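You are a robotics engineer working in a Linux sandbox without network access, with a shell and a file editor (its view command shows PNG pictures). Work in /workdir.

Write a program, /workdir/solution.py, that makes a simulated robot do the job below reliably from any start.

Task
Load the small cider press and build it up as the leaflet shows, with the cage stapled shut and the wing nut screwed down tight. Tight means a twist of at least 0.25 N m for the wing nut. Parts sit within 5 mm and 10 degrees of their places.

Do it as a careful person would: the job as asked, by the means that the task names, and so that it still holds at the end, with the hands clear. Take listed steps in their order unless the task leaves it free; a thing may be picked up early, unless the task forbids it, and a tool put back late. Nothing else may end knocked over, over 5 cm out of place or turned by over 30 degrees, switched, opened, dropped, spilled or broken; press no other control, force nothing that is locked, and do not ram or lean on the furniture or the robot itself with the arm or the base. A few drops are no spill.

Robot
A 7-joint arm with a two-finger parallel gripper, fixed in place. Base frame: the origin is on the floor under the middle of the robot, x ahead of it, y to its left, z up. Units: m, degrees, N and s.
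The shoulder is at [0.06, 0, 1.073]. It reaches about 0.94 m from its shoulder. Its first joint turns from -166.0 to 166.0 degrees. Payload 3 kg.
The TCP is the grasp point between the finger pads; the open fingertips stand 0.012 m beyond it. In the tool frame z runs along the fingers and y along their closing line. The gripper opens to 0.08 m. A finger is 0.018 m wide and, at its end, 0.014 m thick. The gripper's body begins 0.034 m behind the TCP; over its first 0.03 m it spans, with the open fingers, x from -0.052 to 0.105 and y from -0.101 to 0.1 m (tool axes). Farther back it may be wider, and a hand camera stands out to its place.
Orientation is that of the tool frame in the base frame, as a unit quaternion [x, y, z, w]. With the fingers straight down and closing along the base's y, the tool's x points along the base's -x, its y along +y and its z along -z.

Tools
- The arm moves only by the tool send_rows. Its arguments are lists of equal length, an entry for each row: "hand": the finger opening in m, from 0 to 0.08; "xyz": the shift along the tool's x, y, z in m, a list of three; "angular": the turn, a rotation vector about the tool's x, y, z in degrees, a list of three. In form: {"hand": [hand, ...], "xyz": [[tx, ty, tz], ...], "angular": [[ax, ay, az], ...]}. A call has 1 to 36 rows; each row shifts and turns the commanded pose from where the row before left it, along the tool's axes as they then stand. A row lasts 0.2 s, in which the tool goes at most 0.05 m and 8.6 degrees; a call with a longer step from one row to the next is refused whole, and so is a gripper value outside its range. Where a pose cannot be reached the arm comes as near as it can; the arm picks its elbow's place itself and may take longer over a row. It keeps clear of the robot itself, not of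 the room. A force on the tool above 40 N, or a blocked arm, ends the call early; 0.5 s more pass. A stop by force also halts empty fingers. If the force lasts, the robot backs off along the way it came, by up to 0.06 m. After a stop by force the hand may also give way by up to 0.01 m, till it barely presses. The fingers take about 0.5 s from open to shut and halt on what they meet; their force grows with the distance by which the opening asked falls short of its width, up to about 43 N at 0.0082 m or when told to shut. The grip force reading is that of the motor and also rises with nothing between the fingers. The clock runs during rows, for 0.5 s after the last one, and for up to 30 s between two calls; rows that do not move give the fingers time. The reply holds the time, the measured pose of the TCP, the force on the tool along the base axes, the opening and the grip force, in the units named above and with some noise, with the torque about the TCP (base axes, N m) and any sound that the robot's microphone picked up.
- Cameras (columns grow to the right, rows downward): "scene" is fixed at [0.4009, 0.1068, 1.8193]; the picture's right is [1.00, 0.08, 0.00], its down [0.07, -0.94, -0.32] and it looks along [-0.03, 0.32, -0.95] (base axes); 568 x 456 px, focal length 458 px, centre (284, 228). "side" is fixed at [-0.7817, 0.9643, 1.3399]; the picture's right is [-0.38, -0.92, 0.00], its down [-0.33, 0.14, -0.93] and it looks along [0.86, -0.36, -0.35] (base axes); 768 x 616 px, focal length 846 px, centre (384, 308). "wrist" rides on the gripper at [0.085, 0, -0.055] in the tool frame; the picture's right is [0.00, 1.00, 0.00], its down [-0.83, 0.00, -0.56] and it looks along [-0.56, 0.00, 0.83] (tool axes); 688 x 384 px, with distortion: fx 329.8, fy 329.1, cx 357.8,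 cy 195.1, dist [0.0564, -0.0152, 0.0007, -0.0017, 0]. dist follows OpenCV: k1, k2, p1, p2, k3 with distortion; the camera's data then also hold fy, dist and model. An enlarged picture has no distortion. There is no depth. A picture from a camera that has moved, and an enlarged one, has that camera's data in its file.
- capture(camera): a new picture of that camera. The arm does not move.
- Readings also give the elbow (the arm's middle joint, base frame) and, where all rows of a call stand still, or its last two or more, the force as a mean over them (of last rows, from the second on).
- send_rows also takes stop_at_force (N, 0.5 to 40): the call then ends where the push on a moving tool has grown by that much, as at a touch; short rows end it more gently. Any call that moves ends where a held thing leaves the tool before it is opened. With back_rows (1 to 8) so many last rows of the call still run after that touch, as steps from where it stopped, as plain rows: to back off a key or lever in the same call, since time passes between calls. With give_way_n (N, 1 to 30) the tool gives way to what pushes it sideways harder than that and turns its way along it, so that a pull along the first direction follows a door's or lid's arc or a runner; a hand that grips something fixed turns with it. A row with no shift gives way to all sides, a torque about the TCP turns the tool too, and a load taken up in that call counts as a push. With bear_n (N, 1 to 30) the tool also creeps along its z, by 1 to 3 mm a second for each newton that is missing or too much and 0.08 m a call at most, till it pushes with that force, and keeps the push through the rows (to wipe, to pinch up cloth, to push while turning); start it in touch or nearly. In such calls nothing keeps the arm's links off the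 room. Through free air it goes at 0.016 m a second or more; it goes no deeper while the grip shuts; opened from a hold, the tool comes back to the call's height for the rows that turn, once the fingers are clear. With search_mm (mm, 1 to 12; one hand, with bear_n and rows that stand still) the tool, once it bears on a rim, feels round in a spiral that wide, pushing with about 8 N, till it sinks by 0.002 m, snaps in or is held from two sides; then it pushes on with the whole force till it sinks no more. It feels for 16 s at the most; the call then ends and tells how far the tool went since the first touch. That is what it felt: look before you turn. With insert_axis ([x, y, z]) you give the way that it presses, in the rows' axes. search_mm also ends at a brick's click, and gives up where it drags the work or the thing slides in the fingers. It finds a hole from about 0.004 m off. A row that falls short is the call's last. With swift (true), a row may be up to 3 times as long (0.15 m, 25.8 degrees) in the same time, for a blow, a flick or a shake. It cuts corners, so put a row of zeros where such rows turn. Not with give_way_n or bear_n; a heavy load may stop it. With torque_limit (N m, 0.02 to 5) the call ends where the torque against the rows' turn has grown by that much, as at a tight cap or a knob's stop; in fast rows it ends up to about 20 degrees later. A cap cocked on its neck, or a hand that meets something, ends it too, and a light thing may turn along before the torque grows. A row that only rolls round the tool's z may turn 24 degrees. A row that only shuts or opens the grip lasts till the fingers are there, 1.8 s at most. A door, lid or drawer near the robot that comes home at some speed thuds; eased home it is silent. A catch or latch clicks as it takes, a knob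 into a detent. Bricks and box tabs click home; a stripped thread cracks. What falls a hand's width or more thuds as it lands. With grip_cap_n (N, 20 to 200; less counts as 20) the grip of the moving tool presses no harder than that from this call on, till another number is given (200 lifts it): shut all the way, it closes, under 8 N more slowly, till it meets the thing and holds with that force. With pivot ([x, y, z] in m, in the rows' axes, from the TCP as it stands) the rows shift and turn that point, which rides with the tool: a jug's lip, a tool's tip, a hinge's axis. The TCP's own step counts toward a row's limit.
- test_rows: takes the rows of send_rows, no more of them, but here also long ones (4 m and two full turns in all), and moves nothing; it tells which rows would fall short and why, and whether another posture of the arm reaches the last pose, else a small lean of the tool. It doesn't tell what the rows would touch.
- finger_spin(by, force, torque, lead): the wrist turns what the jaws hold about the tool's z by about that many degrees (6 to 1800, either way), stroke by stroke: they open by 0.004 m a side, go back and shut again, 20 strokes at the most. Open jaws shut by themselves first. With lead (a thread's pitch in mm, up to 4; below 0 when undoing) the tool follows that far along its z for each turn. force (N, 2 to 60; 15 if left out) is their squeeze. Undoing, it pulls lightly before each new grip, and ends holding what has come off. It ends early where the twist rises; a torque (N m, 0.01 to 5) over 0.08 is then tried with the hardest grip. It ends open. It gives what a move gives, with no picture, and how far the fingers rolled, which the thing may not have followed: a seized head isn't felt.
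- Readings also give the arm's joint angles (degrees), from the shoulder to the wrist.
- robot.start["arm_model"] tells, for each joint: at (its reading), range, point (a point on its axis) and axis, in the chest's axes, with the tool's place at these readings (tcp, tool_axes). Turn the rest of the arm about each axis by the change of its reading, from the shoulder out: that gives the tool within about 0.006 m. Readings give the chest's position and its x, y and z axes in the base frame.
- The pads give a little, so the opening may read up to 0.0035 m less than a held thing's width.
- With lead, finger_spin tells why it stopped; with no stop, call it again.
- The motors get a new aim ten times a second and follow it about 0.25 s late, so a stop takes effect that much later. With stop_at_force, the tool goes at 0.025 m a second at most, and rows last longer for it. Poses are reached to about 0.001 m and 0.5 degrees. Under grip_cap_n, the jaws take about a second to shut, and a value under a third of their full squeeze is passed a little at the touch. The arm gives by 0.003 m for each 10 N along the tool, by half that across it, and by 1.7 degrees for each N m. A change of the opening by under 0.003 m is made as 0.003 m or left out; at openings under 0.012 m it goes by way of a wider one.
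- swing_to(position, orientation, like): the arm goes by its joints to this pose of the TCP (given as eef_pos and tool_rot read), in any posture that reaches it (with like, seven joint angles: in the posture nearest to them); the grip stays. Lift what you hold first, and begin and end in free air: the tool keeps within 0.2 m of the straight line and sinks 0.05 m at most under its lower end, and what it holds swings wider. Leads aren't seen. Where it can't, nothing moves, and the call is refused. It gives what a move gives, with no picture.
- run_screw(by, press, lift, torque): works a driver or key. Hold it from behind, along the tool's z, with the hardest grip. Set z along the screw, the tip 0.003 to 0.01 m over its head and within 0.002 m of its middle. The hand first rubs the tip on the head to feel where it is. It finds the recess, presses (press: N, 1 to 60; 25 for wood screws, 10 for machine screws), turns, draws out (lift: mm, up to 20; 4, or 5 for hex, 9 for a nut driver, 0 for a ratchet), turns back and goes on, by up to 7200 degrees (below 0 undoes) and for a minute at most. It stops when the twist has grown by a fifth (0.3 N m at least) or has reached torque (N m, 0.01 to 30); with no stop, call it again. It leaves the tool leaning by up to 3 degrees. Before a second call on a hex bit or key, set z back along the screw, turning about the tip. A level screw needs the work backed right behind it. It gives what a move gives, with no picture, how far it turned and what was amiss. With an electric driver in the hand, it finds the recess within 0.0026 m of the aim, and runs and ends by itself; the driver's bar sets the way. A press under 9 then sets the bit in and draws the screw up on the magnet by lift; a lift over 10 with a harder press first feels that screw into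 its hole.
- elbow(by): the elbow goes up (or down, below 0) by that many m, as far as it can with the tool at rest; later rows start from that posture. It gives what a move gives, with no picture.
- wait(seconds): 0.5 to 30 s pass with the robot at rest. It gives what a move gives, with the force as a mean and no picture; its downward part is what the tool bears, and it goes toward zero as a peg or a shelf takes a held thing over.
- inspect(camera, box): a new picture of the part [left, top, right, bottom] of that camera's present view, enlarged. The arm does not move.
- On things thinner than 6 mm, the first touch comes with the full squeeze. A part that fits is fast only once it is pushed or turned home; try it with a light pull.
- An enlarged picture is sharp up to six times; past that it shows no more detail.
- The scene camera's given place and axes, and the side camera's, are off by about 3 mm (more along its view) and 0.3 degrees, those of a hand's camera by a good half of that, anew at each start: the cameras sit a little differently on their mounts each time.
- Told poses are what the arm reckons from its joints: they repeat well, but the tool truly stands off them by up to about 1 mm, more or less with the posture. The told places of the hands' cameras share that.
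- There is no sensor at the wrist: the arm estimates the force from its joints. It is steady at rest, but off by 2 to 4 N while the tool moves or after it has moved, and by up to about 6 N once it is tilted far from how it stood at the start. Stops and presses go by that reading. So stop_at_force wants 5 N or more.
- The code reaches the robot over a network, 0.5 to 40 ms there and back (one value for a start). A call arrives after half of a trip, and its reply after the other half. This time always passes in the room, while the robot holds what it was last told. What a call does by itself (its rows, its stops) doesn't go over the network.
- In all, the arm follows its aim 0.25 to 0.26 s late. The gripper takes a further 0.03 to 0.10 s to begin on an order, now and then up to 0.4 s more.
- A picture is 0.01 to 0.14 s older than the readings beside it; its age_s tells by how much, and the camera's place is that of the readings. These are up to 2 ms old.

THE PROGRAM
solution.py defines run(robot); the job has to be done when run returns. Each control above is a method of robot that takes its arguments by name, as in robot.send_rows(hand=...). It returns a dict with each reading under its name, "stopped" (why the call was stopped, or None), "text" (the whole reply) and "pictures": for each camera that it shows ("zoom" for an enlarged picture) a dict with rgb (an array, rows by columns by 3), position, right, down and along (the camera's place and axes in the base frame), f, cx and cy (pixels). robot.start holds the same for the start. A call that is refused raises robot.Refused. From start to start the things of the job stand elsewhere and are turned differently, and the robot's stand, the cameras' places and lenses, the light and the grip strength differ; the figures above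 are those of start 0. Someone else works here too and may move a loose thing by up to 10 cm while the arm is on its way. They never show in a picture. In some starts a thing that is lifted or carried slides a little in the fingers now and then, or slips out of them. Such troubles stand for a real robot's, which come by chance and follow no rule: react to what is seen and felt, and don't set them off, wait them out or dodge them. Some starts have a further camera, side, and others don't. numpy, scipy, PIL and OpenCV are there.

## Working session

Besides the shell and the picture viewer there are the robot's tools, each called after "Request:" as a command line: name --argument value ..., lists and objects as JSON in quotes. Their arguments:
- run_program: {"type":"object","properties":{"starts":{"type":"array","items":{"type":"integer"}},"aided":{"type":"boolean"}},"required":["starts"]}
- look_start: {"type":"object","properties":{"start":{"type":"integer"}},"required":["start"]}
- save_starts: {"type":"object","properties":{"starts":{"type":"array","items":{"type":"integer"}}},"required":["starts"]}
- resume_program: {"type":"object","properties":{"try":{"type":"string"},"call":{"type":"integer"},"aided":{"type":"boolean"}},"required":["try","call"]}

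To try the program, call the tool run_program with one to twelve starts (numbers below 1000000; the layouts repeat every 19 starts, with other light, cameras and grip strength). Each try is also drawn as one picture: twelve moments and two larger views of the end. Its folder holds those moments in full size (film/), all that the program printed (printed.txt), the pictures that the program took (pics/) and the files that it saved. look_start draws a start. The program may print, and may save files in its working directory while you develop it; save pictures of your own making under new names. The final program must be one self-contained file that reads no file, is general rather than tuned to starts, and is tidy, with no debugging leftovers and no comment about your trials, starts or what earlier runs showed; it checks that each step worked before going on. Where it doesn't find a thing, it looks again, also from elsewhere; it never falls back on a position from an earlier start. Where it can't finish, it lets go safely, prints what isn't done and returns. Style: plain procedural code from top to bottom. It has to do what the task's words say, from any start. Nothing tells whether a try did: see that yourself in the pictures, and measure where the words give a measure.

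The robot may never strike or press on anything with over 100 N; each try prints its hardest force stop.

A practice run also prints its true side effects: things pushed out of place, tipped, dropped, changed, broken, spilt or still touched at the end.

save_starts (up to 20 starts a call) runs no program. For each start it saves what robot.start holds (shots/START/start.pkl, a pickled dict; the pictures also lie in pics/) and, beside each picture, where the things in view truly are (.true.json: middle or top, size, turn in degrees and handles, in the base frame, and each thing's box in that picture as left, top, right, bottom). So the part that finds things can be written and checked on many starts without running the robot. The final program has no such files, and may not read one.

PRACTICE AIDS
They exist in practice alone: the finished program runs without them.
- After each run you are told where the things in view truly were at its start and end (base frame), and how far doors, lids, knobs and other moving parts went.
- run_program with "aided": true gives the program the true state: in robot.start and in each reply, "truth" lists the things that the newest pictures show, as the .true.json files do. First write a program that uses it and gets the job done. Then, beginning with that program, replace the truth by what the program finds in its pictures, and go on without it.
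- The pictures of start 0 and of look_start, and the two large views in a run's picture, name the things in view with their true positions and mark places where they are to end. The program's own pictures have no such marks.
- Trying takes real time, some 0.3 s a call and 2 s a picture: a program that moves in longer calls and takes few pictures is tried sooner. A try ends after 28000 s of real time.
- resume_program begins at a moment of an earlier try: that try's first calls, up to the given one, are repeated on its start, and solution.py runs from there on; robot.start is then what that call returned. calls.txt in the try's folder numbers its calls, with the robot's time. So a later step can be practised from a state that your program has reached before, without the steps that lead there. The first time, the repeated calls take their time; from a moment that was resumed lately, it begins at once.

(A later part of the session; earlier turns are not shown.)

```bash
cd /workdir && grep -v '  \. ' runs/077_start15/log.txt | cut -c1-200 | head -220; ls runs/077_start15 | grep -v pkl
```

```text
[18 31s] refit v1 staple 0.9 [0.  0.7 0. ] [-0.  0. -0.]
[18 31s] refit v1 staple 0.9 [-0.   0.2  0. ] [0.  0.  0.3]
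[30 50s] survey ['pr', 'le', 'pl', 'bu', 'bu', 'ho', 'bo', 'bo', 'ca', 'ca', 'bl', 'bl', 'nu', 'st', 'st'] mount [-0.  -1.4 -0.6] [-0.1 -0.1 -0. ]
[30 54s] == pick bundle [0.165, 0.556, 0.771] at [19. 30. 56.] lean 17 skew (0, 0) cost 1.8 aside [0. 0. 0.] t 40.7
[35 61s] refit v5 bundle 0.77 [ 0.3 -0.3 -0. ] [ 0.   0.  -0.3]
[37 64s] refit v6 bundle 0.73 [ 0.   0.5 -0. ] [-0.   0.   0.1]
[43 72s] hold v7 True [-0.1 -0.4 -0.1] [ 0.  -0.4  1. ] 0.73 w 0.0455
[47 86s] hold v8 True [-0.1  0.1 -0.1] [-0.2  0.1 -0.2] 0.8 w 0.0455
[47 86s] press v8 ['[0.2 0.1 0. ] [-0.  0.  0.]']
[51 94s]   ! send_rows {'stop_at_force': 8} ['stopped in row 5: the force on the tool changed by as much as was asked']
[55 98s] press v9 ['[0.1 0.2 0. ] [-0.  0.  0.]']
[55 98s] refit v9 bundle 0.87 [ 0.5  0.  -0. ] [-0.   0.   0.5]
[55 98s] PRINT bundle True [ 0.5  0.8 -0. ] 0.5
[55 100s] == pick bundle [0.43, 0.218, 0.771] at [-19.  30.  56.] lean 24 skew (0, 0) cost 1.9 aside [0. 0. 0.] t 79.5
[58 104s] refit v10 bundle 0.82 [ 0.9  0.1 -0. ] [ 0. -0. -0.]
[60 107s] refit v11 bundle 0.81 [-0.2 -0.  -0. ] [ 0.  -0.   0.1]
[64 113s] hold v12 True [ 0.1 -0.1  0.1] [ 0.4 -0.8 -0.4] 0.72 w 0.0455
[66 117s] hold v13 True [ 0.  -0.4  0.1] [0.1 0.6 0.5] 0.85 w 0.0455
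[66 117s] press v13 ['[-0.6 -0.2 -0. ] [ 0.  0. -0.]']
[69 123s]   ! send_rows {'stop_at_force': 8} ['stopped in row 5: the force on the tool changed by as much as was asked']
[73 127s] press v14 ['[ 0.1  0.  -0. ] [-0. -0. -0.]']
[73 127s] refit v14 bundle 0.9 [ 0.7 -0.2 -0. ] [ 0. -0. -0.]
[73 127s] PRINT bundle True [ 0.7  2.4 -0. ] -0.0
[73 129s] == pick cage [0.335, 0.601, 0.786] at [ 0. 61. 86.] lean 52 skew (0, 0) cost 1.4 aside [0. 0. 0.] t 103.0
[79 140s] refit v15 cage 0.84 [0.4 1.  0. ] [-0.  -0.  -0.9]
[81 142s] refit v16 cage 0.82 [-0.2 -0.2  0. ] [-0. -0.  0.]
[85 148s] hold v17 True [-0.1  0.4 -0.1] [-1.9  0.3  0.9] 0.85 w 0.0099
[86 155s] LAB drop cage row 17 of 24 from press 42 height 121
[88 158s] travel failed [ 66.2   5.9   1.3 137.  -51.4  70.7 -36.2] [ 35.5  -0.5 -27.5] [-0.  -0.  -0.3]
[88 158s] lower False calls 3
[89 158s] == look round ['cage'] t 132.9
[92 165s] found v18 [('cage', [0.239, 0.312, 0.771], -174, None)]
[92 171s] == pick cage [0.239, 0.312, 0.771] at [60. 14. 38.] lean 9 skew (0, 0) cost 3.1 aside [0. 0. 0.] t 136.8
[95 180s] refit v19 cage 0.78 [-1.5 -0.  -0.7] [0.  0.2 0. ]
[97 191s] refit v20 cage 0.72 [ 0.5 -1.  -0. ] [ 0.1 -0.   0.2]
[103 206s] hold v21 True [-0.1  0.1 -0.2] [-0.4  0.2 -0.1] 0.77 w 0.0092
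[103 206s] == bench [0.18 0.56]
[105 211s] hold v22 True [0.  0.1 0.1] [ 0.  -0.1  0.1] 0.79 w 0.0092
[113 226s] == look round ['cage'] t 182.0
[116 235s] found v23 [('cage', [0.169, 0.549, 0.786], -168, None)]
[116 236s] == pick cage [0.169, 0.549, 0.786] at [ 0. 61. 86.] lean 52 skew (0, 0) cost 0.9 aside [0. 0. 0.] t 186.4
[119 241s] refit v24 cage 0.87 [-0.2  0.4  0. ] [-0.   0.  -0.1]
[121 244s] refit v25 cage 0.85 [-0.1  0.3  0. ] [-0.  -0.  -0.1]
[126 250s] hold v26 True [-0.4 -1.3  0.1] [ 1.5  0.1 -1.3] 0.88 w 0.0099
[128 258s] hold v27 True [0.1 0.1 0.1] [-0.  -0.1 -0. ] 0.86 w 0.0099
[128 258s] press v27 ['[ 0.3 -0.1 -0. ] [-0. -0. -0.]']
[132 265s]   ! send_rows {'stop_at_force': 8} ['stopped in row 4: the force on the tool changed by as much as was asked']
[137 270s] press v28 ['[ 0.1 -0.4  0. ] [ 0. -0.  0.]']
[137 270s] refit v28 cage 0.86 [-0.1  1.  -0. ] [ 0.  -0.  -0.2]
[137 270s] PRINT cage True [-0.1  1.7 -0. ] -0.2
[137 271s] == pick cage [0.548, 0.36, 0.786] at [ 0. 61. 86.] lean 45 skew (0, 0) cost 2.0 aside [0. 0. 0.] t 218.2
[140 277s] refit v29 cage 0 [ 0. -0.  0.] [ 0. -0. -0.]
[141 278s] == look round ['cage'] t 225.3
[144 291s] found v30 [('cage', [0.534, 0.306, 0.786], 62, None)]
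[144 294s] == pick cage [0.534, 0.306, 0.786] at [20. 58. 86.] lean 45 skew (0, 0) cost 2.9 aside [0. 0. 0.] t 228.0
[147 300s] refit v31 cage 0.87 [ 0.6 -0.2  0. ] [-0.  0.  0.]
[149 303s] refit v32 cage 0.83 [0.1 0.4 0. ] [-0.  0. -0.]
[155 310s] hold v33 True [-0.2  0.5 -0.3] [-1.1  0.4  1.2] 0.81 w 0.0099
[157 323s] hold v34 True [ 0. -0.  0.] [-0.1 -0.2  0.1] 0.84 w 0.0099
[157 323s] press v34 ['[-0.1  0.5 -0. ] [-0. -0.  0.]', '[-0.2 -0.4 -0. ] [ 0.   0.  -0.1]']
[160 330s]   ! send_rows {'stop_at_force': 8} ['stopped in row 4: the force on the tool changed by as much as was asked']
[165 334s] press v35 ['[-0.  -0.7  0. ] [ 0.  0. -0.]']
[165 335s] refit v35 cage 0.86 [-0.1 -0.6  0. ] [-0.   0.  -0.3]
[165 335s] PRINT cage True [0.1 0.1 0. ] -0.3
[165 335s] == pick staple [0.154, 0.722, 0.768] at [ 0.  0. 16.] lean 0 skew (0, 0) cost 0.0 aside [0. 0. 0.] t 263.3
[171 344s] refit v36 staple 0.87 [-0.1 -1.1 -0. ] [0.  0.  0.5]
[173 346s] refit v37 staple 0.9 [ 0.3 -0.2 -0. ] [ 0.   0.  -1.5]
[178 353s] hold v38 True [-0.3 -0.5 -0.4] [-0.1  1.  -0.3] 0.95 w 0.0281
[179 361s] LAB drop staple row 22 of 28 from press 129 height 143
[181 363s] travel failed [  49.3   13.8  -12.1  125.2    5.6   41.6 -104.9] [ 37.7 -47.2  -5.8] [-0.   0.2 -3.5]
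[181 363s] lower False calls 3
[182 364s] == look round ['staple'] t 291.2
[187 369s] refit v39 staple 0 [0. 0. 0.] [-0. -0.  0.]
[187 370s] found v39 [('staple', [0.546, 0.406, 0.745], 137, None)]
[187 371s] == pick staple [0.546, 0.406, 0.745] at [-10.  -0.  15.] lean 24 skew (0, 0) cost 2.3 aside [0. 0. 0.] t 297.7
[190 375s] refit v40 staple 0.93 [-0.   0.6  0.4] [ 0.2 -0.   0. ]
[192 378s] refit v41 staple 0.92 [-0.  -0.2 -0. ] [-0.1 -0.  -0. ]
[196 383s] hold v42 True [-0.  -0.4 -0. ] [0.2 1.7 0.1] 0.93 w 0.0274
[197 389s]   ! send_rows {} ['heard: thud', 'stopped in row 14: the held thing left the tool']
[197 389s] travel failed [ -14.2   22.8   40.2  123.2   39.2   42.6 -115.4] [ 25.6 -57.6 -75.4] [21.8 27.3 16.1]
[197 389s] lower False calls 1
[198 389s] == look round ['staple'] t 313.7
[203 395s] refit v43 staple 0 [0. 0. 0.] [-0. -0.  0.]
[203 396s] found v43 [('staple', [0.545, 0.354, 0.762], 71, None)]
[205 399s] refit v44 staple 0.77 [ 6.8 -7.8  0. ] [ 0.  -0.  -3.3]
[205 400s] refit v44 staple 0.77 [ 0. -0. -0.] [ 0.  -0.  -0.1]
[205 401s] == pick staple [0.555, 0.358, 0.762] at [ 0.  0. 16.] lean 45 skew (0, 0) cost 1.0 aside [0. 0. 0.] t 323.2
[208 406s] refit v45 staple 0.71 [ 1.6  5.3 -0. ] [-0.  -0.   3.8]
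[210 410s] refit v46 staple 0.61 [ 0.5  1.  -0. ] [ 0.  -0.  -1.7]
[216 420s] hold v47 True [-3.4  0.   4.2] [-0.9 -5.9  1.4] 0.82 w 0.0271
[218 427s] hold v48 True [-0.1  0.2 -0.1] [-0.4  0.6 -0. ] 0.87 w 0.0271
[218 428s] press v48 ['[-0.4  0.6 -0. ] [-0.  0. -0.]', '[ 0.8 -1.3 -0. ] [ 0.  -0.  -0.1]', '[-0.6  0.7 -0. ] [-0.  0.  0.]']
[222 433s]   ! send_rows {'stop_at_force': 8} ['stopped in row 6: the force on the tool changed by as much as was asked']
[225 436s] hold v49 True [-0.1 -0.  -0.1] [ 0.2 -4.4 -0.1] 0.81 w 0.0271
[225 436s] press v49 ['[ 0.   0.1 -0. ] [-0.  0.  0.]', '[ 0.3 -0.3 -0. ] [ 0.  -0.   0.3]', '[-0.2 -0.2 -0. ] [-0.   0.  -0.1]']
[229 443s]   ! send_rows {'stop_at_force': 8} ['stopped in row 7: the force on the tool changed by as much as was asked']
[232 446s] hold v50 True [-4.9 -0.9  2.5] [ 0.2 14.1  1.8] 0.75 w 0.0271
[232 446s] press v50 ['[-0.2  0.3 -0. ] [-0.  0.  0.]', '[ 0.3 -0.5 -0. ] [ 0.  -0.   0.1]', '[-0.3 -0.2 -0. ] [-0.   0.   0.1]']
[234 449s] hold v51 True [-8.9  0.2  6.7] [  0.3 -13.6  -0.8] 0.9 w 0.0271
[234 450s] press v51 ['[ 0.4 -0.2 -0. ] [-0.  0. -0.]', '[-0.4  0.2 -0. ] [ 0.  -0.   0.1]', '[ 0.5 -0.1 -0. ] [-0.   0.  -0.1]']
[236 453s] hold v52 True [-0.2  0.  -0.2] [-0.2  0.8  0.1] 0.93 w 0.0271
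[236 453s] press v52 ['[-0.6  0.1 -0. ] [-0. -0.  0.]', '[ 0.7 -0.1 -0. ] [ 0.  0. -0.]', '[-0.7 -0.1 -0. ] [-0. -0.  0.]']
[239 459s]   ! send_rows {'stop_at_force': 8} ['stopped in row 11: the force on the tool changed by as much as was asked']
[239 459s] lower True calls 23
[243 463s] press v53 ['[0.4 0.  0. ] [-0.  0.  0.]']
[243 463s] refit v53 staple 0.89 [-0.   1.1 -0. ] [0.  0.  1.1]
[243 463s] PRINT staple True [ 0.4  1.8 -0. ] 0.8
[243 463s] == pick staple [0.14, 0.669, 0.767] at [ 0.  0. 16.] lean 0 skew (0, 0) cost 0.4 aside [0. 0. 0.] t 370.7
[246 469s] refit v54 staple 0.83 [-0.6 -0.   0. ] [-0. -0.  0.]
[248 471s] refit v55 staple 0.9 [ 0.2 -0.2 -0. ] [-0.  -0.   0.5]
[254 478s] hold v56 True [-0.1 -0.3 -0.1] [0.3 1.2 0.1] 0.93 w 0.0281
[255 482s] LAB drop staple row 5 of 29 from press 260 height 74
[257 484s] travel failed [ 68.3  28.1   3.9 113.2  -3.3  39.1  50.9] [-310.3  -41.2   64.1] [  1.4   1.2 111.9]
[257 484s] lower False calls 3
[258 485s] == look round ['staple'] t 392.1
[264 490s] refit v57 staple 0.5 [4.  8.6 0. ] [-0.  -0.   0.6]
[264 490s] refit v57 staple 0 [0. 0. 0.] [-0. -0.  0.]
[264 491s] found v57 [('staple', [0.251, 0.597, 0.745], -9, None)]
[264 492s] == pick staple [0.251, 0.597, 0.745] at [-10.  -0.  15.] lean 31 skew (0, 0) cost 2.7 aside [0. 0. 0.] t 398.5
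[267 495s] refit v58 staple 0.94 [-0.  -0.1  0.4] [-0.3 -0.  -0. ]
[269 498s] refit v59 staple 0.95 [-0.   0.2 -0.2] [ 0. -0. -0.]
[275 506s] hold v60 True [-0.2 -0.5 -0.2] [-0.1 -0.2  0.1] 0.89 w 0.0274
[276 511s] LAB drop staple row 8 of 25 from press 163 height 109
[277 512s]   ! send_rows {} ['heard: thud']
[278 513s] travel failed [ 57.4  34.4  -6.5  98.2   5.7  44.8 -16.3] [ -40.7 -171.8  121.2] [37.7 48.9 62.4]
[278 513s] lower False calls 3
[279 513s] == look round ['staple'] t 417.6
[282 516s] refit v61 board 0.87 [-0.2  0.1 -0. ] [ 0.  -0.  -0.2]
[282 516s] refit v61 staple 0 [0. 0. 0.] [-0. -0.  0.]
[282 516s] refit v61 staple 0 [0. 0. 0.] [-0. -0.  0.]
[282 517s] found v61 [('staple', [0.448, 0.522, 0.745], 70, None)]
[282 521s] == slide staple [0.448, 0.522, 0.745] t 420.0
[282 525s] slide (array([46.,  0.,  0.]), True, 'tilt', 17)
[288 540s]   ! send_rows {'stop_at_force': 6} ['stopped in row 6: the force on the tool changed by as much as was asked']
[292 547s] == look round ['staple'] t 446.3
[299 555s] refit v62 board 0.86 [ 0.2 -0.1 -0. ] [ 0.  -0.  -0.1]
[299 555s] refit v62 staple 0 [0. 0. 0.] [-0. -0.  0.]
[299 555s] refit v62 staple 0 [0. 0. 0.] [-0. -0.  0.]
[299 555s] found v62 [('staple', [0.494, 0.522, 0.745], -25, None)]
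[299 555s] == pick staple [0.494, 0.522, 0.745] at [-10.  -0.  15.] lean 24 skew (0, 0) cost 3.8 aside [0. 0. 0.] t 456.2
[302 561s] refit v63 staple 0.9 [-0.   0.5  0.5] [-0.2 -0.   0. ]
[304 564s] refit v64 staple 0.9 [-0.  -0.2  0.1] [-0.2 -0.  -0. ]
[310 571s] hold v65 True [-0.1 -0.4 -0.1] [0.1 1.9 0.2] 0.93 w 0.0274
[315 583s] hold v66 True [ 0.  -0.2  0.1] [-0.5 -1.4 -0. ] 0.92 w 0.0274
[315 584s] press v66 ['[ 0.4  0.1 -0. ] [-0.  0.  0.]', '[-0.3  0.1 -0. ] [ 0.  -0.   0.3]', '[ 0.4  0.3 -0. ] [-0.   0.  -0.1]']
[319 592s]   ! send_rows {'stop_at_force': 8} ['stopped in row 11: the force on the tool changed by as much as was asked']
[324 597s] press v67 ['[-0.3 -0.4  0. ] [ 0. -0. -0.]']
[324 597s] refit v67 staple 0.89 [1.3 0.5 0. ] [ 0.  -0.  -0.8]
[324 597s] PRINT staple True [1.8 1.2 0. ] -1.2
[324 604s] == pick board [0.568, 0.169, 0.758] at [19. 25. 32.] lean 17 skew (0, 0) cost 1.5 aside [0. 0. 0.] t 487.3
[330 614s] refit v68 board 0.91 [ 0.2  0.7 -0. ] [-0.   0.  -0.1]
[332 616s] refit v69 board 0.88 [ 0.3 -0.  -0. ] [-0.  0.  0.]
[338 624s] hold v70 True [ 0.  -0.8  0. ] [-0.1 -0.3  0.5] 0.87 w 0.0135
[340 633s] hold v71 True [0.2 0.1 0.2] [ 0.1 -0.2 -0. ] 0.89 w 0.0135
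[340 633s] press v71 ['[ 0.2  0.2 -0. ] [-0.  0. -0.]', '[-0.3 -0.1 -0. ] [ 0.  -0.   0.1]', '[ 0.4 -0.  -0. ] [-0.   0.   0.2]']
[344 644s]   ! send_rows {'stop_at_force': 8} ['stopped in row 14: the force on the tool changed by as much as was asked']
[347 652s] hold v72 True [-0.  0. -0.] [ 0. -0.  0.] 0.87 w 0.0135
[347 652s] press v72 ['[-0.  -0.2 -0. ] [-0.  0. -0.]', '[-0.1  0.5 -0. ] [ 0.  -0.   0.1]', '[-0.  -0.3 -0. ] [-0.  0. -0.]']
[350 661s]   ! send_rows {'stop_at_force': 8} ['stopped in row 14: the force on the tool changed by as much as was asked']
[353 668s] hold v73 True [ 0. -0.  0.] [ 0.  -0.   0.1] 0.88 w 0.0135
[353 669s] press v73 ['[-0.1  0.2 -0. ] [-0.  0. -0.]', '[-0.1  0.1 -0. ] [ 0.  -0.   0.1]', '[-0.1  0.3 -0. ] [-0.   0.   0.1]']
[357 679s]   ! send_rows {'stop_at_force': 8} ['stopped in row 14: the force on the tool changed by as much as was asked']
[360 686s] hold v74 True [ 0. -0.  0.] [ 0.1 -0.   0.1] 0.87 w 0.0135
[360 686s] press v74 ['[ 0. -0. -0.] [0. 0. 0.]', '[-0.2  0.  -0. ] [-0.  -0.   0.1]', '[ 0.  -0.1 -0. ] [ 0.   0.  -0.1]']
[364 697s]   ! send_rows {'stop_at_force': 8} ['stopped in row 14: the force on the tool changed by as much as was asked']
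[367 703s] hold v75 True [ 0. -0.  0.] [ 0.  -0.1  0. ] 0.87 w 0.0135
[367 704s] press v75 ['[ 0.  0. -0.] [-0.  0. -0.]', '[-0.   0.1 -0. ] [ 0. -0.  0.]', '[ 0.  -0.1 -0. ] [-0.   0.  -0.1]']
[371 712s]   ! send_rows {'stop_at_force': 8} ['stopped in row 14: the force on the tool changed by as much as was asked']
[374 719s] hold v76 True [-0.  0. -0.] [-0.1  0.  -0.1] 0.87 w 0.0135
[374 719s] press v76 ['[-0.2 -0.  -0. ] [-0.  0. -0.]', '[ 0.2  0.1 -0. ] [ 0.  -0.   0.1]', '[-0. -0. -0.] [-0.   0.   0.1]']
[377 729s]   ! send_rows {'stop_at_force': 8} ['heard: thud', 'stopped in row 14: the force on the tool changed by as much as was asked']
[378 733s] lower False calls 40
[378 736s] == bench [0.27 0.58]
[382 749s] hold v77 True [-2.   0.1 -0.7] [-0.2 16.3  0. ] 0.88 w 0.0135
[384 752s] hold v78 True [-0.   0.1 -0. ] [ 0.1  0.1 -0.1] 0.88 w 0.0135
[388 760s]   ! send_rows {'stop_at_force': 8} ['stopped in row 4: the force on the tool changed by as much as was asked']
[392 765s] refit v79 board 0.46 [-1.5  0.4  0. ] [-0.   0.  -1.9]
[392 774s] == pick board [0.401, 0.528, 0.758] at [-19.  25.  32.] lean 17 skew (0, 0) cost 1.6 aside [0. 0. 0.] t 589.1
[395 782s] refit v80 board 0.93 [-0.5 -0.2 -0. ] [ 0.  -0.   0.1]
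[397 785s] refit v81 board 0.86 [ 0.5  0.2 -0. ] [-0. -0. -0.]
[403 792s] hold v82 True [-0.4 -0.6 -0.5] [-0.4 -1.7 -0. ] 0.84 w 0.0135
[404 796s] LAB drop board row 6 of 20 from press 132 height 137
[405 797s]   ! send_rows {} ['heard: thud']
[406 798s] travel failed [ 68.2  22.2  -9.4 108.9  16.3  63.7  30.3] [146.   72.3  42.8] [ 19.6  -1.1 -61.4]
[406 798s] lower False calls 3
[407 798s] == look round ['board'] t 615.2
[410 801s] refit v83 board 0.66 [ 4.1  0.8 -0. ] [-0.   0.   3.5]
[410 803s] found v83 [('board', [0.318, 0.511, 0.758], -160, None)]
[410 808s] == pick board [0.318, 0.511, 0.758] at [32. 25. 32.] lean 38 skew (0, 0) cost 2.3 aside [0. 0. 0.] t 617.9
[413 815s] refit v84 board 0.93 [-0.1 -0.6 -0. ] [0.  0.  0.1]
[415 817s] refit v85 board 0.86 [ 0.2 -0.4 -0. ] [-0.   0.   0.2]
[421 824s] hold v86 True [ 0.1 -0.4  0.1] [-0.  -0.4  0.2] 0.86 w 0.0139
[421 824s] == bench [0.12 0.55]
[423 829s] hold v87 True [0. 0. 0.] [ 0.  -0.1 -0.2] 0.86 w 0.0139
[429 838s] refit v88 board 0.9 [ 0.   0.6 -0. ] [0.  0.  0.6]
[429 841s] == pick board [0.139, 0.523, 0.758] at [-19.  25.  32.] lean 24 skew (0, 0) cost 2.4 aside [0. 0. 0.] t 649.5
[432 847s] refit v89 board 0.93 [-0.3  0.2 -0. ] [-0. -0. -0.]
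[434 850s] refit v90 board 0.89 [-0.   0.1 -0. ] [-0.  -0.   0.1]
[438 856s] hold v91 True [-0.  -0.3 -0. ] [-0.  -0.3  0.2] 0.85 w 0.0135
[440 865s] hold v92 True [-0.  0. -0.] [-0.   0.3 -0.1] 0.9 w 0.0135
[440 865s] press v92 ['[ 0.2 -0.2  0. ] [-0. -0. -0.]', '[-0.3  0.4  0. ] [0.  0.  0.1]', '[ 0.2 -0.1  0. ] [-0.  -0.  -0.2]']
[444 874s]   ! send_rows {'stop_at_force': 8} ['stopped in row 15: the force on the tool changed by as much as was asked']
[448 878s] press v93 ['[-0.1  0.1 -0. ] [-0. -0.  0.]']
[448 878s] refit v93 board 0.82 [ 0.3 -0.1  0. ] [-0.  -0.   0.1]
[448 878s] PRINT board True [0.4 1.4 0. ] 0.1
[448 881s] == pick board [0.242, 0.559, 0.758] at [19. 25. 32.] lean 24 skew (0, 0) cost 3.8 aside [0. 0. 0.] t 681.9
[451 888s] refit v94 board 0.56 [ 2.4 -1.4  0. ] [-0.   0.  -3.1]
[453 895s] refit v95 board 0.46 [0.1 0.4 0. ] [-0.  -0.   0.8]
[459 909s] hold v96 True [ 1.  -0.4  0.9] [-0.2  9.1 -0. ] 0.79 w 0.0139
[461 924s] hold v97 True [-0.1  0.3 -0.1] [ 0.7  0.5 -0. ] 0.77 w 0.0139
[461 924s] press v97 ['[ 0.1  0.1 -0. ] [0. 0. 0.]', '[-0.  -0.2 -0. ] [-0. -0.  0.]', '[-0.   0.3  0. ] [-0.   0.   0.1]']
[468 935s] press v98 ['[ 0.3  0.  -0. ] [-0.  0.  0.]']
[468 936s] refit v98 board 0.82 [-0.1  0.1 -0. ] [-0.   0.  -0.6]
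[468 936s] PRINT board True [-0.2  0.2 -0. ] -0.6
[468 939s] == pick block [0.012, 0.635, 0.75] at [  0. -30.  20.] lean 9 skew (0, 0) cost 1.0 aside [0. 0. 0.] t 724.2
[471 945s] refit v99 block 0.81 [-0.5 -1.  -0. ] [ 0.  -0.   0.3]
[473 948s] refit v100 block 0.87 [-0.1  0.2 -0. ] [ 0.   0.  -0.1]
[479 955s] hold v101 True [ 0.  -0.3  0. ] [-0.2 -2.1  0.5] 0.96 w 0.0175
[480 957s] LAB drop block row 1 of 29 from press 424 height 32
[482 959s] travel failed [ 84.1  37.5   2.6 106.7   9.9  41.   51.8] [ 59.6 399.5 129.7] [-3.3 -1.7 18.1]
calls.txt
film
film.png
log.txt
pics
printed.txt
solution.py
```

```bash
cd /workdir && cat src/h_handle.py
```

```text
# ---------------------------------------------------------------- picking up and setting down

GRIP = dict(bundle=25)
FITS_TO = dict(cage='cage', staple='cage', board='cage', block='board')
NUDGES = [(0, 0, 0), (0, 0, 0), (0, 1.5, 0), (0, -1.5, 0), (1.8, 0, 0), (-1.8, 0, 0)]
DOWN_WITHIN = dict(bundle=2, cage=1.5, staple=3.3, board=2, block=2.5, plate=3.3, nut=3.3)  # mm above its place, at the first try


def rise(w, height):
    """Go straight up, with care while the fingers are still beside something."""
    top = raised(w['aim'], height)
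    return move(w, [raised(w['aim'], min(height, 0.025))], 0.006, stop_at_force=15) and (height <= 0.025 or move(w, [top], 0.02))


def holding(w):
    """Whether the fingers still hold their part. If they don't, it is taken as lost below them."""
    thing = w['held']
    if thing and (w['width'] < 0.4 * thing['grasp']['width'] or 'left the tool' in str(w['stopped'])):
        pose = w['tool'] @ thing['in_hand']
        thing.update(pose=shift(*pose[:2, 3], BENCH) @ turn(z=yaw_of(pose)), lost=True)
        w.update(held=None, dropped=True)
        set_fingers(w, 0.03)
    return w['held'] is not None


def reach_for(w, pick):
    """Bring the open fingers round a part, looking twice on the way. Returns False if it has moved or something is in the way."""
    thing, planned = pick['thing'], tool_for(pick)
    if not travel(w, raised(planned, 0.07)):
        pick['grasp']['cost'] += 2
        return False
    set_fingers(w, pick['opening'])
    for height in (0.028, 0):
        if not find_near(w, wrist_view(w), thing):
            pick['grasp']['cost'] += 2 * fallen(thing)
            return False
        distance, angle = apart(planned, tool_for(pick))
        if distance > 0.007 or angle > 7:
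            return False
        if not move(w, [raised(tool_for(pick), max(height, 0.022)), raised(tool_for(pick), height)], 0.005, stop_at_force=12):
            pick['grasp']['cost'] += 2
            thing['lost'] = w['dropped']
            return False
    settle(w)
    return True


def roll_block(block):
    """Take a block to lie a quarter turn further round: its 18 and 20 mm sides look alike, but the fingers tell them apart."""
    centre, foot = shift(*SHAPES['block']['middle']), lowest([body(block)])
    block['pose'] = block['pose'] @ centre @ turn(y=-90 if down_of(block)[0] > 0.5 else 90) @ inverse(centre)
    block['pose'] = raised(block['pose'], foot - lowest([body(block)]))


def pick_up(w, pick):
    """Grip a part and lift it. Returns False, with empty fingers, if that fails."""
    thing, grasp = pick['thing'], pick['grasp']
    if reach_for(w, pick):
        set_fingers(w, 0, grip_cap_n=GRIP.get(thing['kind'], 200))
        unsure = thing['kind'] == 'block' and (w['dropped'] or fallen(thing))
        if unsure and (w['width'] > 0.0184) != (grasp['width'] > 0.019) and w['width'] > 0.015:
            roll_block(thing)
        elif abs(w['width'] - grasp['width']) < 0.005:
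            thing.update(in_hand=inverse(w['tool']) @ gripped(thing, grasp, pick['skew']), grasp=grasp, placed=False, views=[])
            thing['in_hand'][1, 3] = inverse(grasp['pose'])[1, 3]
            w['held'] = thing
            way = [shift(*pick['aside'] * share) @ raised(w['aim'], 0.003) for share in (0, 1)]
            move(w, way + [raised(way[-1], 0.03)], 0.006)
            if holding(w):
                see_hold(w, wrist_view(w))
            return holding(w)
        else:
            grasp['cost'] += 1
            thing['lost'] = True
            w['tried'].append(w['tool'])
        set_fingers(w, pick['opening'])
    rise(w, max(0.005, tool_for(pick)[2, 3] + 0.07 - w['aim'][2, 3]))
    return False


def adapted(w, kind, goal):
    """A part's goal in the press, made to suit the parts that it fits to as they were seen. A staple has some play in its eyes."""
    poses = [inverse(goal) @ thing['pose'] for thing in w['things'] if thing['kind'] == FITS_TO.get(kind) and thing.get('placed')]
    if kind in ('staple', 'block'):
        x, y = (EYE_X, EYE_Y) if kind == 'staple' else (PLACES['block'][0], 25)
        ends = [min(apply(pose, np.array([[-x, y, 0], [x, y, 0]]) * MM), key=lambda p: abs(p[0])) for pose in poses]
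        low, high = sorted(ends, key=lambda p: p[1])
        middle, (across, along, _) = (low + high) / 2, high - low
        angle = -np.degrees(np.arctan2(across, along))
        if kind == 'staple':
            return goal @ shift(*middle[:2]) @ turn(z=angle - np.clip(angle / 2, -3, 3))
        return goal @ shift(middle[0]) @ turn(z=angle)
    if kind == 'board':
        cage = min(poses, key=lambda pose: abs(yaw_of(pose)))
        return goal @ shift(0.7 * cage[0, 3], 0.5 * cage[1, 3] + 0.5 * MM)
    return set_down_pose(w, kind, goal) @ shift(0.6 * poses[0][0, 3] if poses else 0)


def lower(w, goal_now, way, at_press):
    """Carry the held part along a way in, to the pose that goal_now gives, till it bears.

    Where it bears too soon, it is lifted, looked at and tried again a little
    to one side. Returns whether it got all the way down.
    """
    thing = w['held']

    def tool_at(offset, nudge=(0, 0, 0)):
        goal = goal_now()
        return shift(*turn(z=yaw_of(goal))[:3, :3] @ np.add(offset, nudge) * MM) @ goal @ inverse(thing['in_hand'])

    for attempt, nudge in enumerate(NUDGES):
        for _ in range(3):
            if not (travel(w, tool_at(way[0])) and holding(w)):
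                return False
            view = wrist_view(w)
            if not see_hold(w, view) and at_press:
                return False
            if at_press:
                see_press(w, view, FITS_TO.get(thing['kind']))
            distance, angle = apart(w['aim'], tool_at(way[0]))
            if distance < 0.006 and angle < 6:
                break
        top = tool_at(way[0])
        if clearance([(HAND, tool_at((0, 0, 0)))], obstacles_of(w)) < 0.001:
            return False
        if move(w, [tool_at(offset, nudge) for offset in way], 0.004, stop_at_force=10):
            settle(w)
            move(w, [tool_at((*way[-1][:2], -3), nudge)], 0.0025, stop_at_force=8)
        if not holding(w):
            return False
        above = (w['tool'] - tool_at((0, 0, 0)))[2, 3]
        if above < (DOWN_WITHIN[thing['kind']] + 0.3 * attempt + (0 if at_press else 12 if thing['grasp']['pinch'] else 3)) * MM:
            if at_press and thing['kind'] == 'cage':
                move(w, [tool_at((0, 0, max(above, 0) / MM + 0.4))], 0.001, stop_at_force=8)
            return True
        move(w, [raised(w['aim'], 0.004), top], 0.005, stop_at_force=15)
    return False


def let_go(w, rolls=False):
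    """Open the fingers and take the hand up, first drawing it back if the part is to roll over or lies above the fingers."""
    thing = w['held']
    thing['pose'], w['held'] = w['tool'] @ thing['in_hand'], None
    opening = roll_opening(thing['kind'], w['width']) if rolls else release_opening(w['width'])
    if rolls and bench_room(w['aim'], opening) < 0.001:
        send(w, [raised(w['aim'], 0.002 - bench_room(w['aim'], opening))])
    set_fingers(w, opening)
    if rolls:
        move(w, [w['aim'] @ shift(z=-DRAW_BACK)], 0.004, stop_at_force=12)
    elif thing['grasp']['pinch']:
        ways = [w['aim'] @ shift(z=-back) for back in (0, 0.01, 0.02, 0.03, 0.045)]
        clear = [tool for tool in ways if column_room(gripper(tool, w['opening'] + 0.002), [body(thing)], 0.001, 0.001) >= 0.001]
        move(w, (clear + ways[-1:])[:1], 0.005, stop_at_force=12)
    rise(w, 0.07)


def put_at_edge(w, tool):
    """Stand the held bundle on the bench's edge. The lower finger feels for that edge, starting from a pose just beyond it."""
    thing = w['held']
    if not (travel(w, raised(tool, 0.09)) and holding(w)):
        return
    if move(w, [raised(tool, 0.005)], 0.006, stop_at_force=10) and not move(w, [w['aim'] @ shift(z=0.025)], 0.003, stop_at_force=7):
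        free = w['aim'] @ shift(z=-0.001)
        move(w, [free, raised(free, -0.006)], 0.002, stop_at_force=6)
        if holding(w):
            thing.update(pose=w['tool'] @ thing['in_hand'], lost=True)
            w['held'] = None
            set_fingers(w, 0.075)
    move(w, [w['aim'] @ shift(z=-0.005 if holding(w) else -0.035)], 0.005, stop_at_force=12)
    rise(w, 0.09)


def put_on_bench(w, spot):
    """Set the held part down at a pose outside the press. Returns whether the hand is empty."""
    thing = w['held']
    if hangs_over(spot @ inverse(thing['in_hand'])):
        put_at_edge(w, spot @ inverse(thing['in_hand']))
    elif lower(w, lambda: spot, WAYS_IN['staple'] if thing['kind'] == 'staple' else [(0, 0, 22), (0, 0, 6)], False):
        rolls = thing['grasp']['pinch'] and comes_to_rest(thing['kind'], -spot[2:3, :3])[0] @ -spot[2, :3] < 0.99
        let_go(w, rolls)
        thing.update(pose=spot, lost=rolls or (thing['kind'] == 'cage' and thing['grasp']['pinch']))
        if not thing['lost']:
            find_near(w, wrist_view(w), thing)
    return not holding(w)


def slide_out(w, thing):
    """Push or draw a part that cannot be gripped where it lies into the open. Returns whether there is a way to."""
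    slide = plan_slide(w, thing) if on_bench(w, thing) else None
    if slide is None or not travel(w, raised(slide[0], 0.09)):
        return False
    first, way, drawn = slide
    w['tried'].append(first)
    set_fingers(w, 0)
    ready = move(w, [raised(first, 0.004 * drawn)], 0.006, stop_at_force=10)
    if ready and (not drawn or not move(w, [raised(first, -0.007)], 0.002, stop_at_force=6)):
        first = raised(w['aim'], -0.002 * drawn)
        move(w, [first, shift(*way) @ first], 0.005, stop_at_force=12)
        if not drawn:
            move(w, [shift(*-0.004 * unit(way)) @ w['aim']], 0.004)
    rise(w, 0.09)
    set_fingers(w, 0.03)
    thing['lost'] = w['dropped'] = True
    return True


def present_grasp(w):
    return dict(w['held']['grasp'], pose=inverse(w['held']['in_hand']))


def put_in_press(w):
    """Put the held part into a free place and see that it sits there. Returns whether the hand is empty."""
    thing, kind, grasp = w['held'], w['held']['kind'], w['held']['grasp']
    distance, angle = apart(grasp['pose'], inverse(thing['in_hand']))
    held_by = grasp if distance < 0.003 and angle < 4.5 else present_grasp(w)
    goal = best_goal(w, thing, held_by, free_places(w, kind), state_of(w['chain'], w['aim'], w['joints']))[1]
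    if goal is None:
        return False
    place = inverse(w['press']['pose']) @ goal
    if not lower(w, lambda: adapted(w, kind, w['press']['pose'] @ place), WAYS_IN[kind], True):
        grasp['cost'] += 1
        return not holding(w)
    let_go(w)
    thing.update(pose=adapted(w, kind, w['press']['pose'] @ place), placed=kind != 'nut')
    if kind == 'nut':
        return True
    view = wrist_view(w)
    see_press(w, view)
    thing['lost'] = not shows(w, view, thing, 0.18)
    thing['placed'] = not thing['lost'] and sits_at(thing, w['press']['pose'] @ place)
    return True


# ---------------------------------------------------------------- the wing nut

PITCH, NUT_SEAT = 1.75 * MM, (FLOOR + 135) * MM
TWIST = 0.6  # as the arm reads it; well over what is asked, since the reading is rough
LEAD = 30  # the fingers take the hub this far round towards the wings, which they push once the hub slips


def see_nut(w, nut):
    """Open the fingers wide of the wings and place the nut on the spindle. Returns how far it stands above the plate."""
    set_fingers(w, 0.068)
    view = wrist_view(w)
    see_press(w, view)
    shape, others = SHAPES['nut'], others_in_view(w, nut)
    black = (likeness(view, 'nut') - 0.3) * ~silhouette(view, view['hand'])
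    poses = [shift(*w['press']['pose'][:2, 3], nut['pose'][2, 3]) @ turn(z=yaw_of(nut['pose']) + angle) for angle in range(-90, 90, 3)]
    pose = max(poses, key=lambda pose: black[silhouette(view, [(shape, pose)])].sum())
    nut['pose'] = fit(view, shape, pose, others, (0.3, 0.3, 2, 0.01, 0.01, 2), SPREADS[1:])
    nut['lost'] = edge_support(view, *body(nut), others) < 0.4
    return nut['pose'][2, 3] - BENCH - NUT_SEAT


def grip_nut(w, nut):
    """Roll the open hand back round the nut, to where a stroke begins, and close it. Returns whether it holds the hub."""
    back = (w['joints'][6] + yaw_of(w['aim']) - yaw_of(nut['pose']) + LEAD - FIRST_ROLL + 45) % 180 + FIRST_ROLL - 45 - w['joints'][6]
    tool = tool_pose(apply(nut['pose'], [0, 0, 0.016]), yaw_of(w['aim']))
    send(w, [tool @ turn(z=angle) for angle in np.linspace(0, back, int(abs(back) / 22) + 2)])
    settle(w)
    set_fingers(w, 0)
    return abs(w['width'] - 0.026) < 0.005


def tighten(w, idle):
    """Turn on in small steps, reading the twist at rest. Returns whether the nut is tight."""
    for _ in range(10):
        send(w, [w['aim'] @ turn(z=2.5)] * 3)
        if w['moment'][2] - idle > TWIST:
            return True
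    return False


def screw_down(w, nut):
    """Run the nut, which has been set on the spindle, down in half turns and tighten it."""
    point, idle, tight = apply(nut['pose'], [0, 0, 0.016]), [0.0], False
    tool = tool_pose(point, bearing(w['chain'], point)[0] + 225)
    require(travel(w, raised(tool, 0.05)), 'the wing nut cannot be reached')
    set_fingers(w, 0.068)
    move(w, [tool], 0.008, stop_at_force=12)
    for _ in range(26):
        gap = see_nut(w, nut)
        if tight or nut['lost']:
            break
        if not grip_nut(w, nut):
            continue
        in_hand, near = inverse(w['tool']) @ nut['pose'], gap < 0.0014
        start = raised(w['aim'], -0.001 if gap > 0.0095 else 0)  # a light push, for the thread to take
        angles = np.arange(0, LAST_ROLL - w['joints'][6], 5 if near else 15)[1:]
        if send(w, [start @ turn(z=angle) @ shift(z=PITCH * angle / 360) for angle in angles], torque_limit=0.45):
            idle.append(w['moment'][2])
        elif gap < 0.003:
            tight = tighten(w, np.median(idle))
        nut['pose'] = w['tool'] @ in_hand
    nut['placed'] = tight and gap < 0.002 and not nut['lost']
    rise(w, 0.07)
    require(nut['placed'] or nut['lost'], 'the wing nut is not tight')
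```

```bash
cd /workdir && cat src/g_look.py
```

```text
# ---------------------------------------------------------------- looking

LOOSE = ('plate', 'bundle', 'bundle', 'holder', 'board', 'board', 'cage', 'cage', 'block', 'block', 'nut', 'staple', 'staple')


def require(done, what):
    if not done:
        raise RuntimeError(what)


def scene_aim(w):
    lens = w['lens']['scene']
    return lens['position'] + lens['along'] * (BENCH - lens['position'][2]) / lens['along'][2]


def park(w):
    """Take the arm out of the scene camera's view of the bench."""
    middle = bearing(w['chain'], scene_aim(w))[0]
    azimuth = middle - 100 * (1 if middle > 0 else -1)
    return travel(w, tool_pose(apply(shift(*w['chain']['points'][0]) @ turn(z=azimuth), [0.42, 0, 0.08]), azimuth + 180))


def look_at(w, point, distance, choices):
    """Aim the wrist camera at a point, by the first of some (yaw from the robot's line, lean) that it can reach."""
    for yaw, lean in choices:
        tool = tool_pose([0, 0, 0], bearing(w['chain'], point)[0] + yaw, lean)
        tool[:3, 3] = point - apply(tool @ w['mount'], [0, 0, distance])
        if posture(w['chain'], tool) is not None and clearance(gripper(tool, 0.08), obstacles_of(w)) > 0.017 and travel(w, tool):
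            return True
    return False


def staples_in(holder):
    return [holder @ shift(0, y * MM, 26 * MM) for y in (-28, 28)]


def measure_press(w):
    """Look at the press from three sides, to place it exactly and to learn how the wrist camera sits."""
    shape, press, views = SHAPES['press'], w['press']['pose'], []
    for yaw in (90, 180, 270):
        if look_at(w, apply(press, [0, 0, 0.08]), 0.33, [(yaw, 15), (yaw, 0), (yaw + 0.3 * (180 - yaw), 0)]):
            views.append(wrist_view(w, apply(press, shape['corners'])))
    require(len(views) > 1, 'the press cannot be looked at')
    press = match_edges(views[1], shape, [press], shifts_within(0.018, MM))[0]
    w['mount_error']['wrist'], press = calibrate(views, press)
    require(min(edge_support(view, shape, press) for view in views) > 0.5, 'the press is not where it was seen')
    correction = shift(*(press - w['press']['pose'])[:3, 3])
    told = camera_pose(w['lens']['scene'])
    w['mount_error']['scene'] = inverse(told) @ correction @ told
    for thing in w['things']:
        thing['pose'] = correction @ thing['pose']
    w['press']['pose'] = press


def bench_view(w):
    park(w)
    return scene_view(w, scene_aim(w) + level(circle(0.62), 0))


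def survey(w):
    """Find the press, the leaflet and the parts."""
    for yaw in (180, 90, 270):
        view = bench_view(w)
        press = find_press(view, w['chain'], scene_aim(w), 0.5)
        if press is None and look_at(w, scene_aim(w), 0.55, product([yaw], (15, 0, 30))):
            press = find_press(wrist_view(w), w['chain'], scene_aim(w), 0.5)
        if press is not None:
            break
    require(press is not None, 'the press is not to be seen')
    w.update(press=dict(kind='press', pose=press), edge=find_edge(view, press))
    w['things'] = [w['press'], dict(kind='leaflet', pose=find_leaflet(view, press)[1])]
    find_missing(w, view, press[:3, 3], 0.62, 0.3, False)
    w['bench'] = cv2.convexHull(np.float32(np.vstack([apply(pose, shape['corners']) for shape, pose in obstacles_of(w)])[:, :2]))
    measure_press(w)


def others_in_view(w, thing):
    """All that may hide a thing, with what the hand holds."""
    return obstacles_of(w, [thing]) + (carried(w, w['tool'])[3:] if thing is not w['held'] else [])


def perched(thing):
    """Whether a part has fallen and come to rest on other things."""
    return bool(thing.get('fell') and not thing.get('placed') and lowest([body(thing)]) > 0.004)


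def search_perched(w, view, kind, centre, others):
    """Where a part most likely rests on other things about a centre, at the press or away from it: (evidence, pose)."""
    at_press = np.linalg.norm((centre - w['press']['pose'][:3, 3])[:2]) < 0.09
    heights = [PLACES[kind][1] + above for above in (4, 26, -22) if PLACES[kind][1] + above > FLOOR] if at_press else [12]
    return max((search(view, kind, centre, 0.11, others, ASLANT + DOWNS[kind], height * MM) for height in heights), key=lambda f: f[0])


def refit(w, view, thing, reach=0.008):
    """Place a thing anew if the picture shows it near its last place. Returns how well it does, or 0.

    One that fell may lean on something or lie on top of it, which earlier pictures of it help to tell.
    """
    shape, others = SHAPES[thing['kind']], others_in_view(w, thing)
    centre, free = shift(*middle_of(thing)), unexplained(view, others, perched(thing))
    turned = [centre @ turn(z=angle) @ inverse(centre) @ thing['pose'] for angle in (-6, -3, 0, 3, 6)]
    poses = [thing['pose'], *match_edges(view, shape, turned, shifts_within(reach, max(MM, reach / 14)), free, 2)]
    poses = [fit(view, shape, pose, others) for pose in poses]
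    marks = [(edge_support(view, shape, pose, others), pose) for pose in poses]
    if thing.get('fell') and not thing.get('placed'):
        tilts = circle(11, corners=6) if max(mark for mark, _ in marks) < 0.75 else []
        for pose in poses + [centre @ turn(x, y) @ inverse(centre) @ pose for pose in (thing['pose'], poses[-1]) for x, y in tilts]:
            pose = fit_perched([view, *thing.get('views', [])], shape, pose, others)
            marks.append((edge_support(view, shape, pose, others) - 0.08 * (not perched(thing)), pose))
    mark, pose = max(marks, key=lambda f: f[0] - 0.15 * (apart(f[1], thing['pose'])[0] > 0.015))
    if mark < 0.45:
        return 0
    thing['pose'] = pose
    return mark


def shows(w, view, thing, least):
    """Whether a picture shows a thing, in shape and colour, close to where it is thought to be. It is placed anew if so."""
    return bool(refit(w, view, thing)) and evidence(view, thing['kind'], thing['pose'], others_in_view(w, thing)) > least


def find_near(w, view, thing):
    """Place a loose thing by a wrist picture, also if it has been moved. One that isn't in it is marked as lost.

    One that fell may lie otherwise than it seemed to from afar. How a block lies is left for the fingers to tell.
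    """
    kind, last, others = thing['kind'], thing['pose'], others_in_view(w, thing)
    centre, mark = middle_of(thing), refit(w, view, thing, 0.008 if in_press(w, thing) else 0.025)
    if kind == 'cage' and not fallen(thing):  # it is sought anew from farther off, since close by one slat looks like the next
        mark *= mark > (0.55 if thing.get('fell') else 0.7)
    elif mark < (0.8 if thing.get('fell') else 0.7) and (perched(thing) or on_bench(w, thing)):
        downs = [UPRIGHT, *DOWNS.get(kind, [])] if thing.get('fell') and kind != 'block' else [down_of(thing)]
        found, pose = search_perched(w, view, kind, centre, others) if perched(thing) else search(view, kind, centre, 0.14, others, downs)
        if found > max(0.5, evidence(view, kind, thing['pose'], others) + 0.1):
            thing['pose'], mark = pose, found
    if kind == 'plate':
        thing['pose'] = thing['pose'] @ turn(z=-yaw_of(inverse(last) @ thing['pose']) * (abs(last[2, 2]) > 0.9))
    thing['lost'] = not mark or (mark < 0.8 and evidence(view, kind, thing['pose'], others) < 0.2)
    if thing['lost'] and kind == 'staple' and not (on_bench(w, thing) or in_press(w, thing)):
        for other in loose(w, ['holder', 'staple']):
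            other['lost'] = True
    return not thing['lost']


def missing_kinds(w):
    kinds = list(LOOSE)
    for thing in w['things']:
        if thing['kind'] in kinds:
            kinds.remove(thing['kind'])
    return kinds


def add_finds(w, things):
    w['things'] += [thing for thing in things if inside_edge(w, middle_of(thing)) > -0.015]


def find_missing(w, view, centre, reach, least=0.5, fallen_too=True):
    """Add the missing things that a picture shows, on the bench about a centre or in the staples' holder."""
    add_finds(w, find_parts(view, [kind for kind in missing_kinds(w) if kind != 'staple'], centre, reach, obstacles_of(w), least, fallen_too))
    for staple in [dict(kind='staple', pose=pose) for holder in loose(w, ['holder']) for pose in staples_in(holder['pose'])]:
        taken = any(np.linalg.norm(middle_of(other) - middle_of(staple)) < 0.012 for other in loose(w, ['staple']))
        if 'staple' in missing_kinds(w) and not taken and shows(w, view, staple, 0.35):
            w['things'].append(staple)
    if fallen_too and 'holder' not in missing_kinds(w):
        add_finds(w, find_parts(view, [kind for kind in missing_kinds(w) if kind == 'staple'], centre, reach, obstacles_of(w), least, True))


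def forget(w, things):
    w['things'] = [thing for thing in w['things'] if not any(thing is other for other in things)]


def look_from(w, point, yaw):
    """A wrist picture of a point from about one side, or None where the arm can't get there."""
    return wrist_view(w) if look_at(w, point, 0.3, product((yaw, yaw + 40, yaw - 40), (15, 0, -15))) else None


def confirm_finds(w, yaw):
    """Look from other sides at the things that were only faintly seen, and forget those that don't show again."""
    for thing in [thing for thing in w['things'] if thing.pop('doubtful', False)]:
        views = (look_from(w, middle_of(thing), yaw + angle) for angle in (90, -90))
        if not any(view and (refit(w, view, thing, 0.02) > 0.78 or shows(w, view, thing, 0.4)) for view in views):
            forget(w, [thing])


def look_over(w, point, yaw, least=0.5):
    """Look for the missing things about a point with the wrist camera, and return its picture. One that fell may have pushed its neighbours."""
    view = look_from(w, point, yaw) if missing_kinds(w) else None
    if view:
        near = [thing for thing in loose(w) if on_bench(w, thing) and np.linalg.norm(middle_of(thing) - point) < 0.1]
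        forget(w, [thing for thing in near if not refit(w, view, thing, 0.025)])
        find_missing(w, view, point, 0.2, least)
        confirm_finds(w, yaw)
    return view


def poses_on_top(w, views, kind, point):
    """The likely poses of a part in a free place of the press, and then those on top of other things about a point."""
    shape, others = SHAPES[kind], obstacles_of(w)
    for pose in [twin for place in free_places(w, kind) for twin in twins(kind, place)[:6 if kind == 'nut' else 1]]:
        pose = fit_motion(views, [(shape, pose)], pose, ON_BENCH, others, (4, 3, *SPREADS)) @ pose
        if max(evidence(view, kind, pose, others) for view in views) > 0.35:
            yield pose
    for view in views:
        mark, pose = search_perched(w, view, kind, point, others)
        if mark > 0.35:
            pose = fit_perched(views, shape, fit_perched(views, shape, pose, others), others)
            if has_room(view, shape, raised(pose, 0.003), others):
                yield pose


def look_on_top(w, kind, point, least):
    """Look from three sides for a part that may have landed in the press or on other things, and take what best suits all the pictures."""
    views, best = list(filter(None, (look_over(w, point, yaw) for yaw in (180, 90, 270) if kind in missing_kinds(w)))), None
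    for pose in poses_on_top(w, views, kind, point) if views and kind in missing_kinds(w) else []:
        mark = np.mean([edge_support(view, SHAPES[kind], pose, obstacles_of(w)) for view in views])
        if mark > least:
            least, best = mark, dict(kind=kind, pose=pose, fell=True, views=views)
        if mark > 0.8:
            break
    if best:
        best['placed'] = kind != 'nut' and any(sits_at(best, twin) for place in free_places(w, kind) for twin in twins(kind, place))
        w['things'].append(best)


def look_everywhere(w, yaw, least):
    """Look for the missing things with the scene camera, then all over the bench with the wrist camera."""
    if missing_kinds(w):
        find_missing(w, bench_view(w), w['press']['pose'][:3, 3], 0.62, least)
        confirm_finds(w, yaw + 90)
    for x, y in product((0, 0.3, -0.3), (0, -0.2, 0.2)):
        look_over(w, apply(w['press']['pose'], [x, y, 0]), yaw, max(least, 0.4))


def look_round(w):
    """Look for what is lost or missing: where it was, all over the bench, on top of other things, and once more for a fainter likeness."""
    lost = [thing for thing in w['things'] if thing.get('lost')]
    rise(w, max(0.01, BENCH + 0.16 - w['aim'][2, 3]))
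    forget(w, lost)
    parts = [(thing, apply(w['press']['pose'], [0, 0, PLACES[thing['kind']][1] * MM])) for thing in lost if thing['kind'] in ORDER]
    for thing, top in parts:
        if in_press(w, thing):
            look_on_top(w, thing['kind'], top, 0.65)
    for yaw, thing in product((180, 270, 90), lost[:2]):
        look_over(w, middle_of(thing), yaw)
    look_everywhere(w, 180, 0.5)
    for thing, top in parts:
        look_on_top(w, thing['kind'], top, 0.55)
        look_on_top(w, thing['kind'], middle_of(thing), 0.55)
    look_everywhere(w, 90, 0.3)


def see_hold(w, view):
    """Find how the held part sits in the fingers. Returns whether the picture shows it there.

    Its distance from the camera is the least sure, so that is left as it was unless it has clearly changed, as when the part sinks.
    """
    held, tool = w['held'], view['tool']
    shape, last = SHAPES[held['kind']], tool @ held['in_hand']
    poses = [last]
    for _ in range(2):
        poses = [fit_motion([view], [(shape, pose)], tool, (5, 0.7, 5, 1.5, 8, 2)) @ pose for pose in poses]
        mark, best = max(((edge_support(view, shape, pose), pose) for pose in poses), key=lambda f: f[0] - apart(f[1], last)[1] / 150)
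        if mark > 0.7:
            break
        slides = shifts_within(0.012, 1.5 * MM)[:, [0, 2, 1]] @ tool[:3, :3].T
        poses = [best, *match_edges(view, shape, [tool @ turn(y=angle) @ held['in_hand'] for angle in range(-24, 25, 4)], slides, count=4),
                 *match_edges(view, shape, [last], slides)]
    if mark < 0.65 and held['grasp']['pinch']:
        turned = [tool @ turn(*angles) @ held['in_hand'] for angles in product((-10, 0, 10), repeat=3)]
        for pose in match_edges(view, shape, turned, shifts_within(0.012, 1.5 * MM) @ view['pose'][:3, :3].T, count=12):
            pose = fit_motion([view], [(shape, pose)], tool, (5, 5, 5, 10, 10, 10)) @ pose
            mark, best = max((mark, best), (edge_support(view, shape, pose) - 0.12, pose), key=lambda f: f[0])
    steady = fit_motion([view], [(shape, last)], tool @ turn(y=-50), (5, 0.7, 0.03, 1.5, 8, 2)) @ last
    sunk = apply(steady, shape['middle'])[2] - apply(best, shape['middle'])[2] > 0.002
    if apart(steady @ inverse(held['in_hand']), tool)[0] < 0.0018 and edge_support(view, shape, steady) > mark - (0.04 if sunk else 0.15):
        best = steady
    if mark > 0.4:
        held['in_hand'] = inverse(tool) @ best
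    return mark > 0.4


def see_press(w, view, kind=None):
    """Move the press, with all that is in it, to where this picture shows it: the arm's own error differs with its posture.

    Then the parts of a kind in it, if one is given, are placed one by one.
    """
    group = [thing for thing in w['things'] if thing is w['press'] or thing.get('placed')]
    motion = fit_motion([view], [body(thing) for thing in group], w['press']['pose'], (0.5, 0.5, 0.01, 0.01, 0.01, 0.01),
                        carried(w, w['tool'])[3:], (1.5, 1, 0.7, 0.5))
    for thing in group:
        thing['pose'] = motion @ thing['pose']
    for thing in group:
        if thing['kind'] == kind:
            thing['pose'] = fit(view, *body(thing), others_in_view(w, thing), (0.5, 0.5, 0.01, 0.01, 0.01, 0.5), (1.5, 1, 0.7, 0.5))


def sits_at(thing, place):
    middle = apply(place, SHAPES[thing['kind']]['middle'])
    turned = abs(wrap(yaw_of(thing['pose']) - yaw_of(place))) * (thing['kind'] != 'plate')
    most, angle = dict(bundle=(0.0055, 6), cage=(0.003, 2), staple=(0.0036, 8)).get(thing['kind'], (0.0036, 6))  # a bundle has yet to be pushed home
    return np.linalg.norm(middle_of(thing) - middle) < most and max(turned, tilt_of(thing['pose'])) < angle
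```

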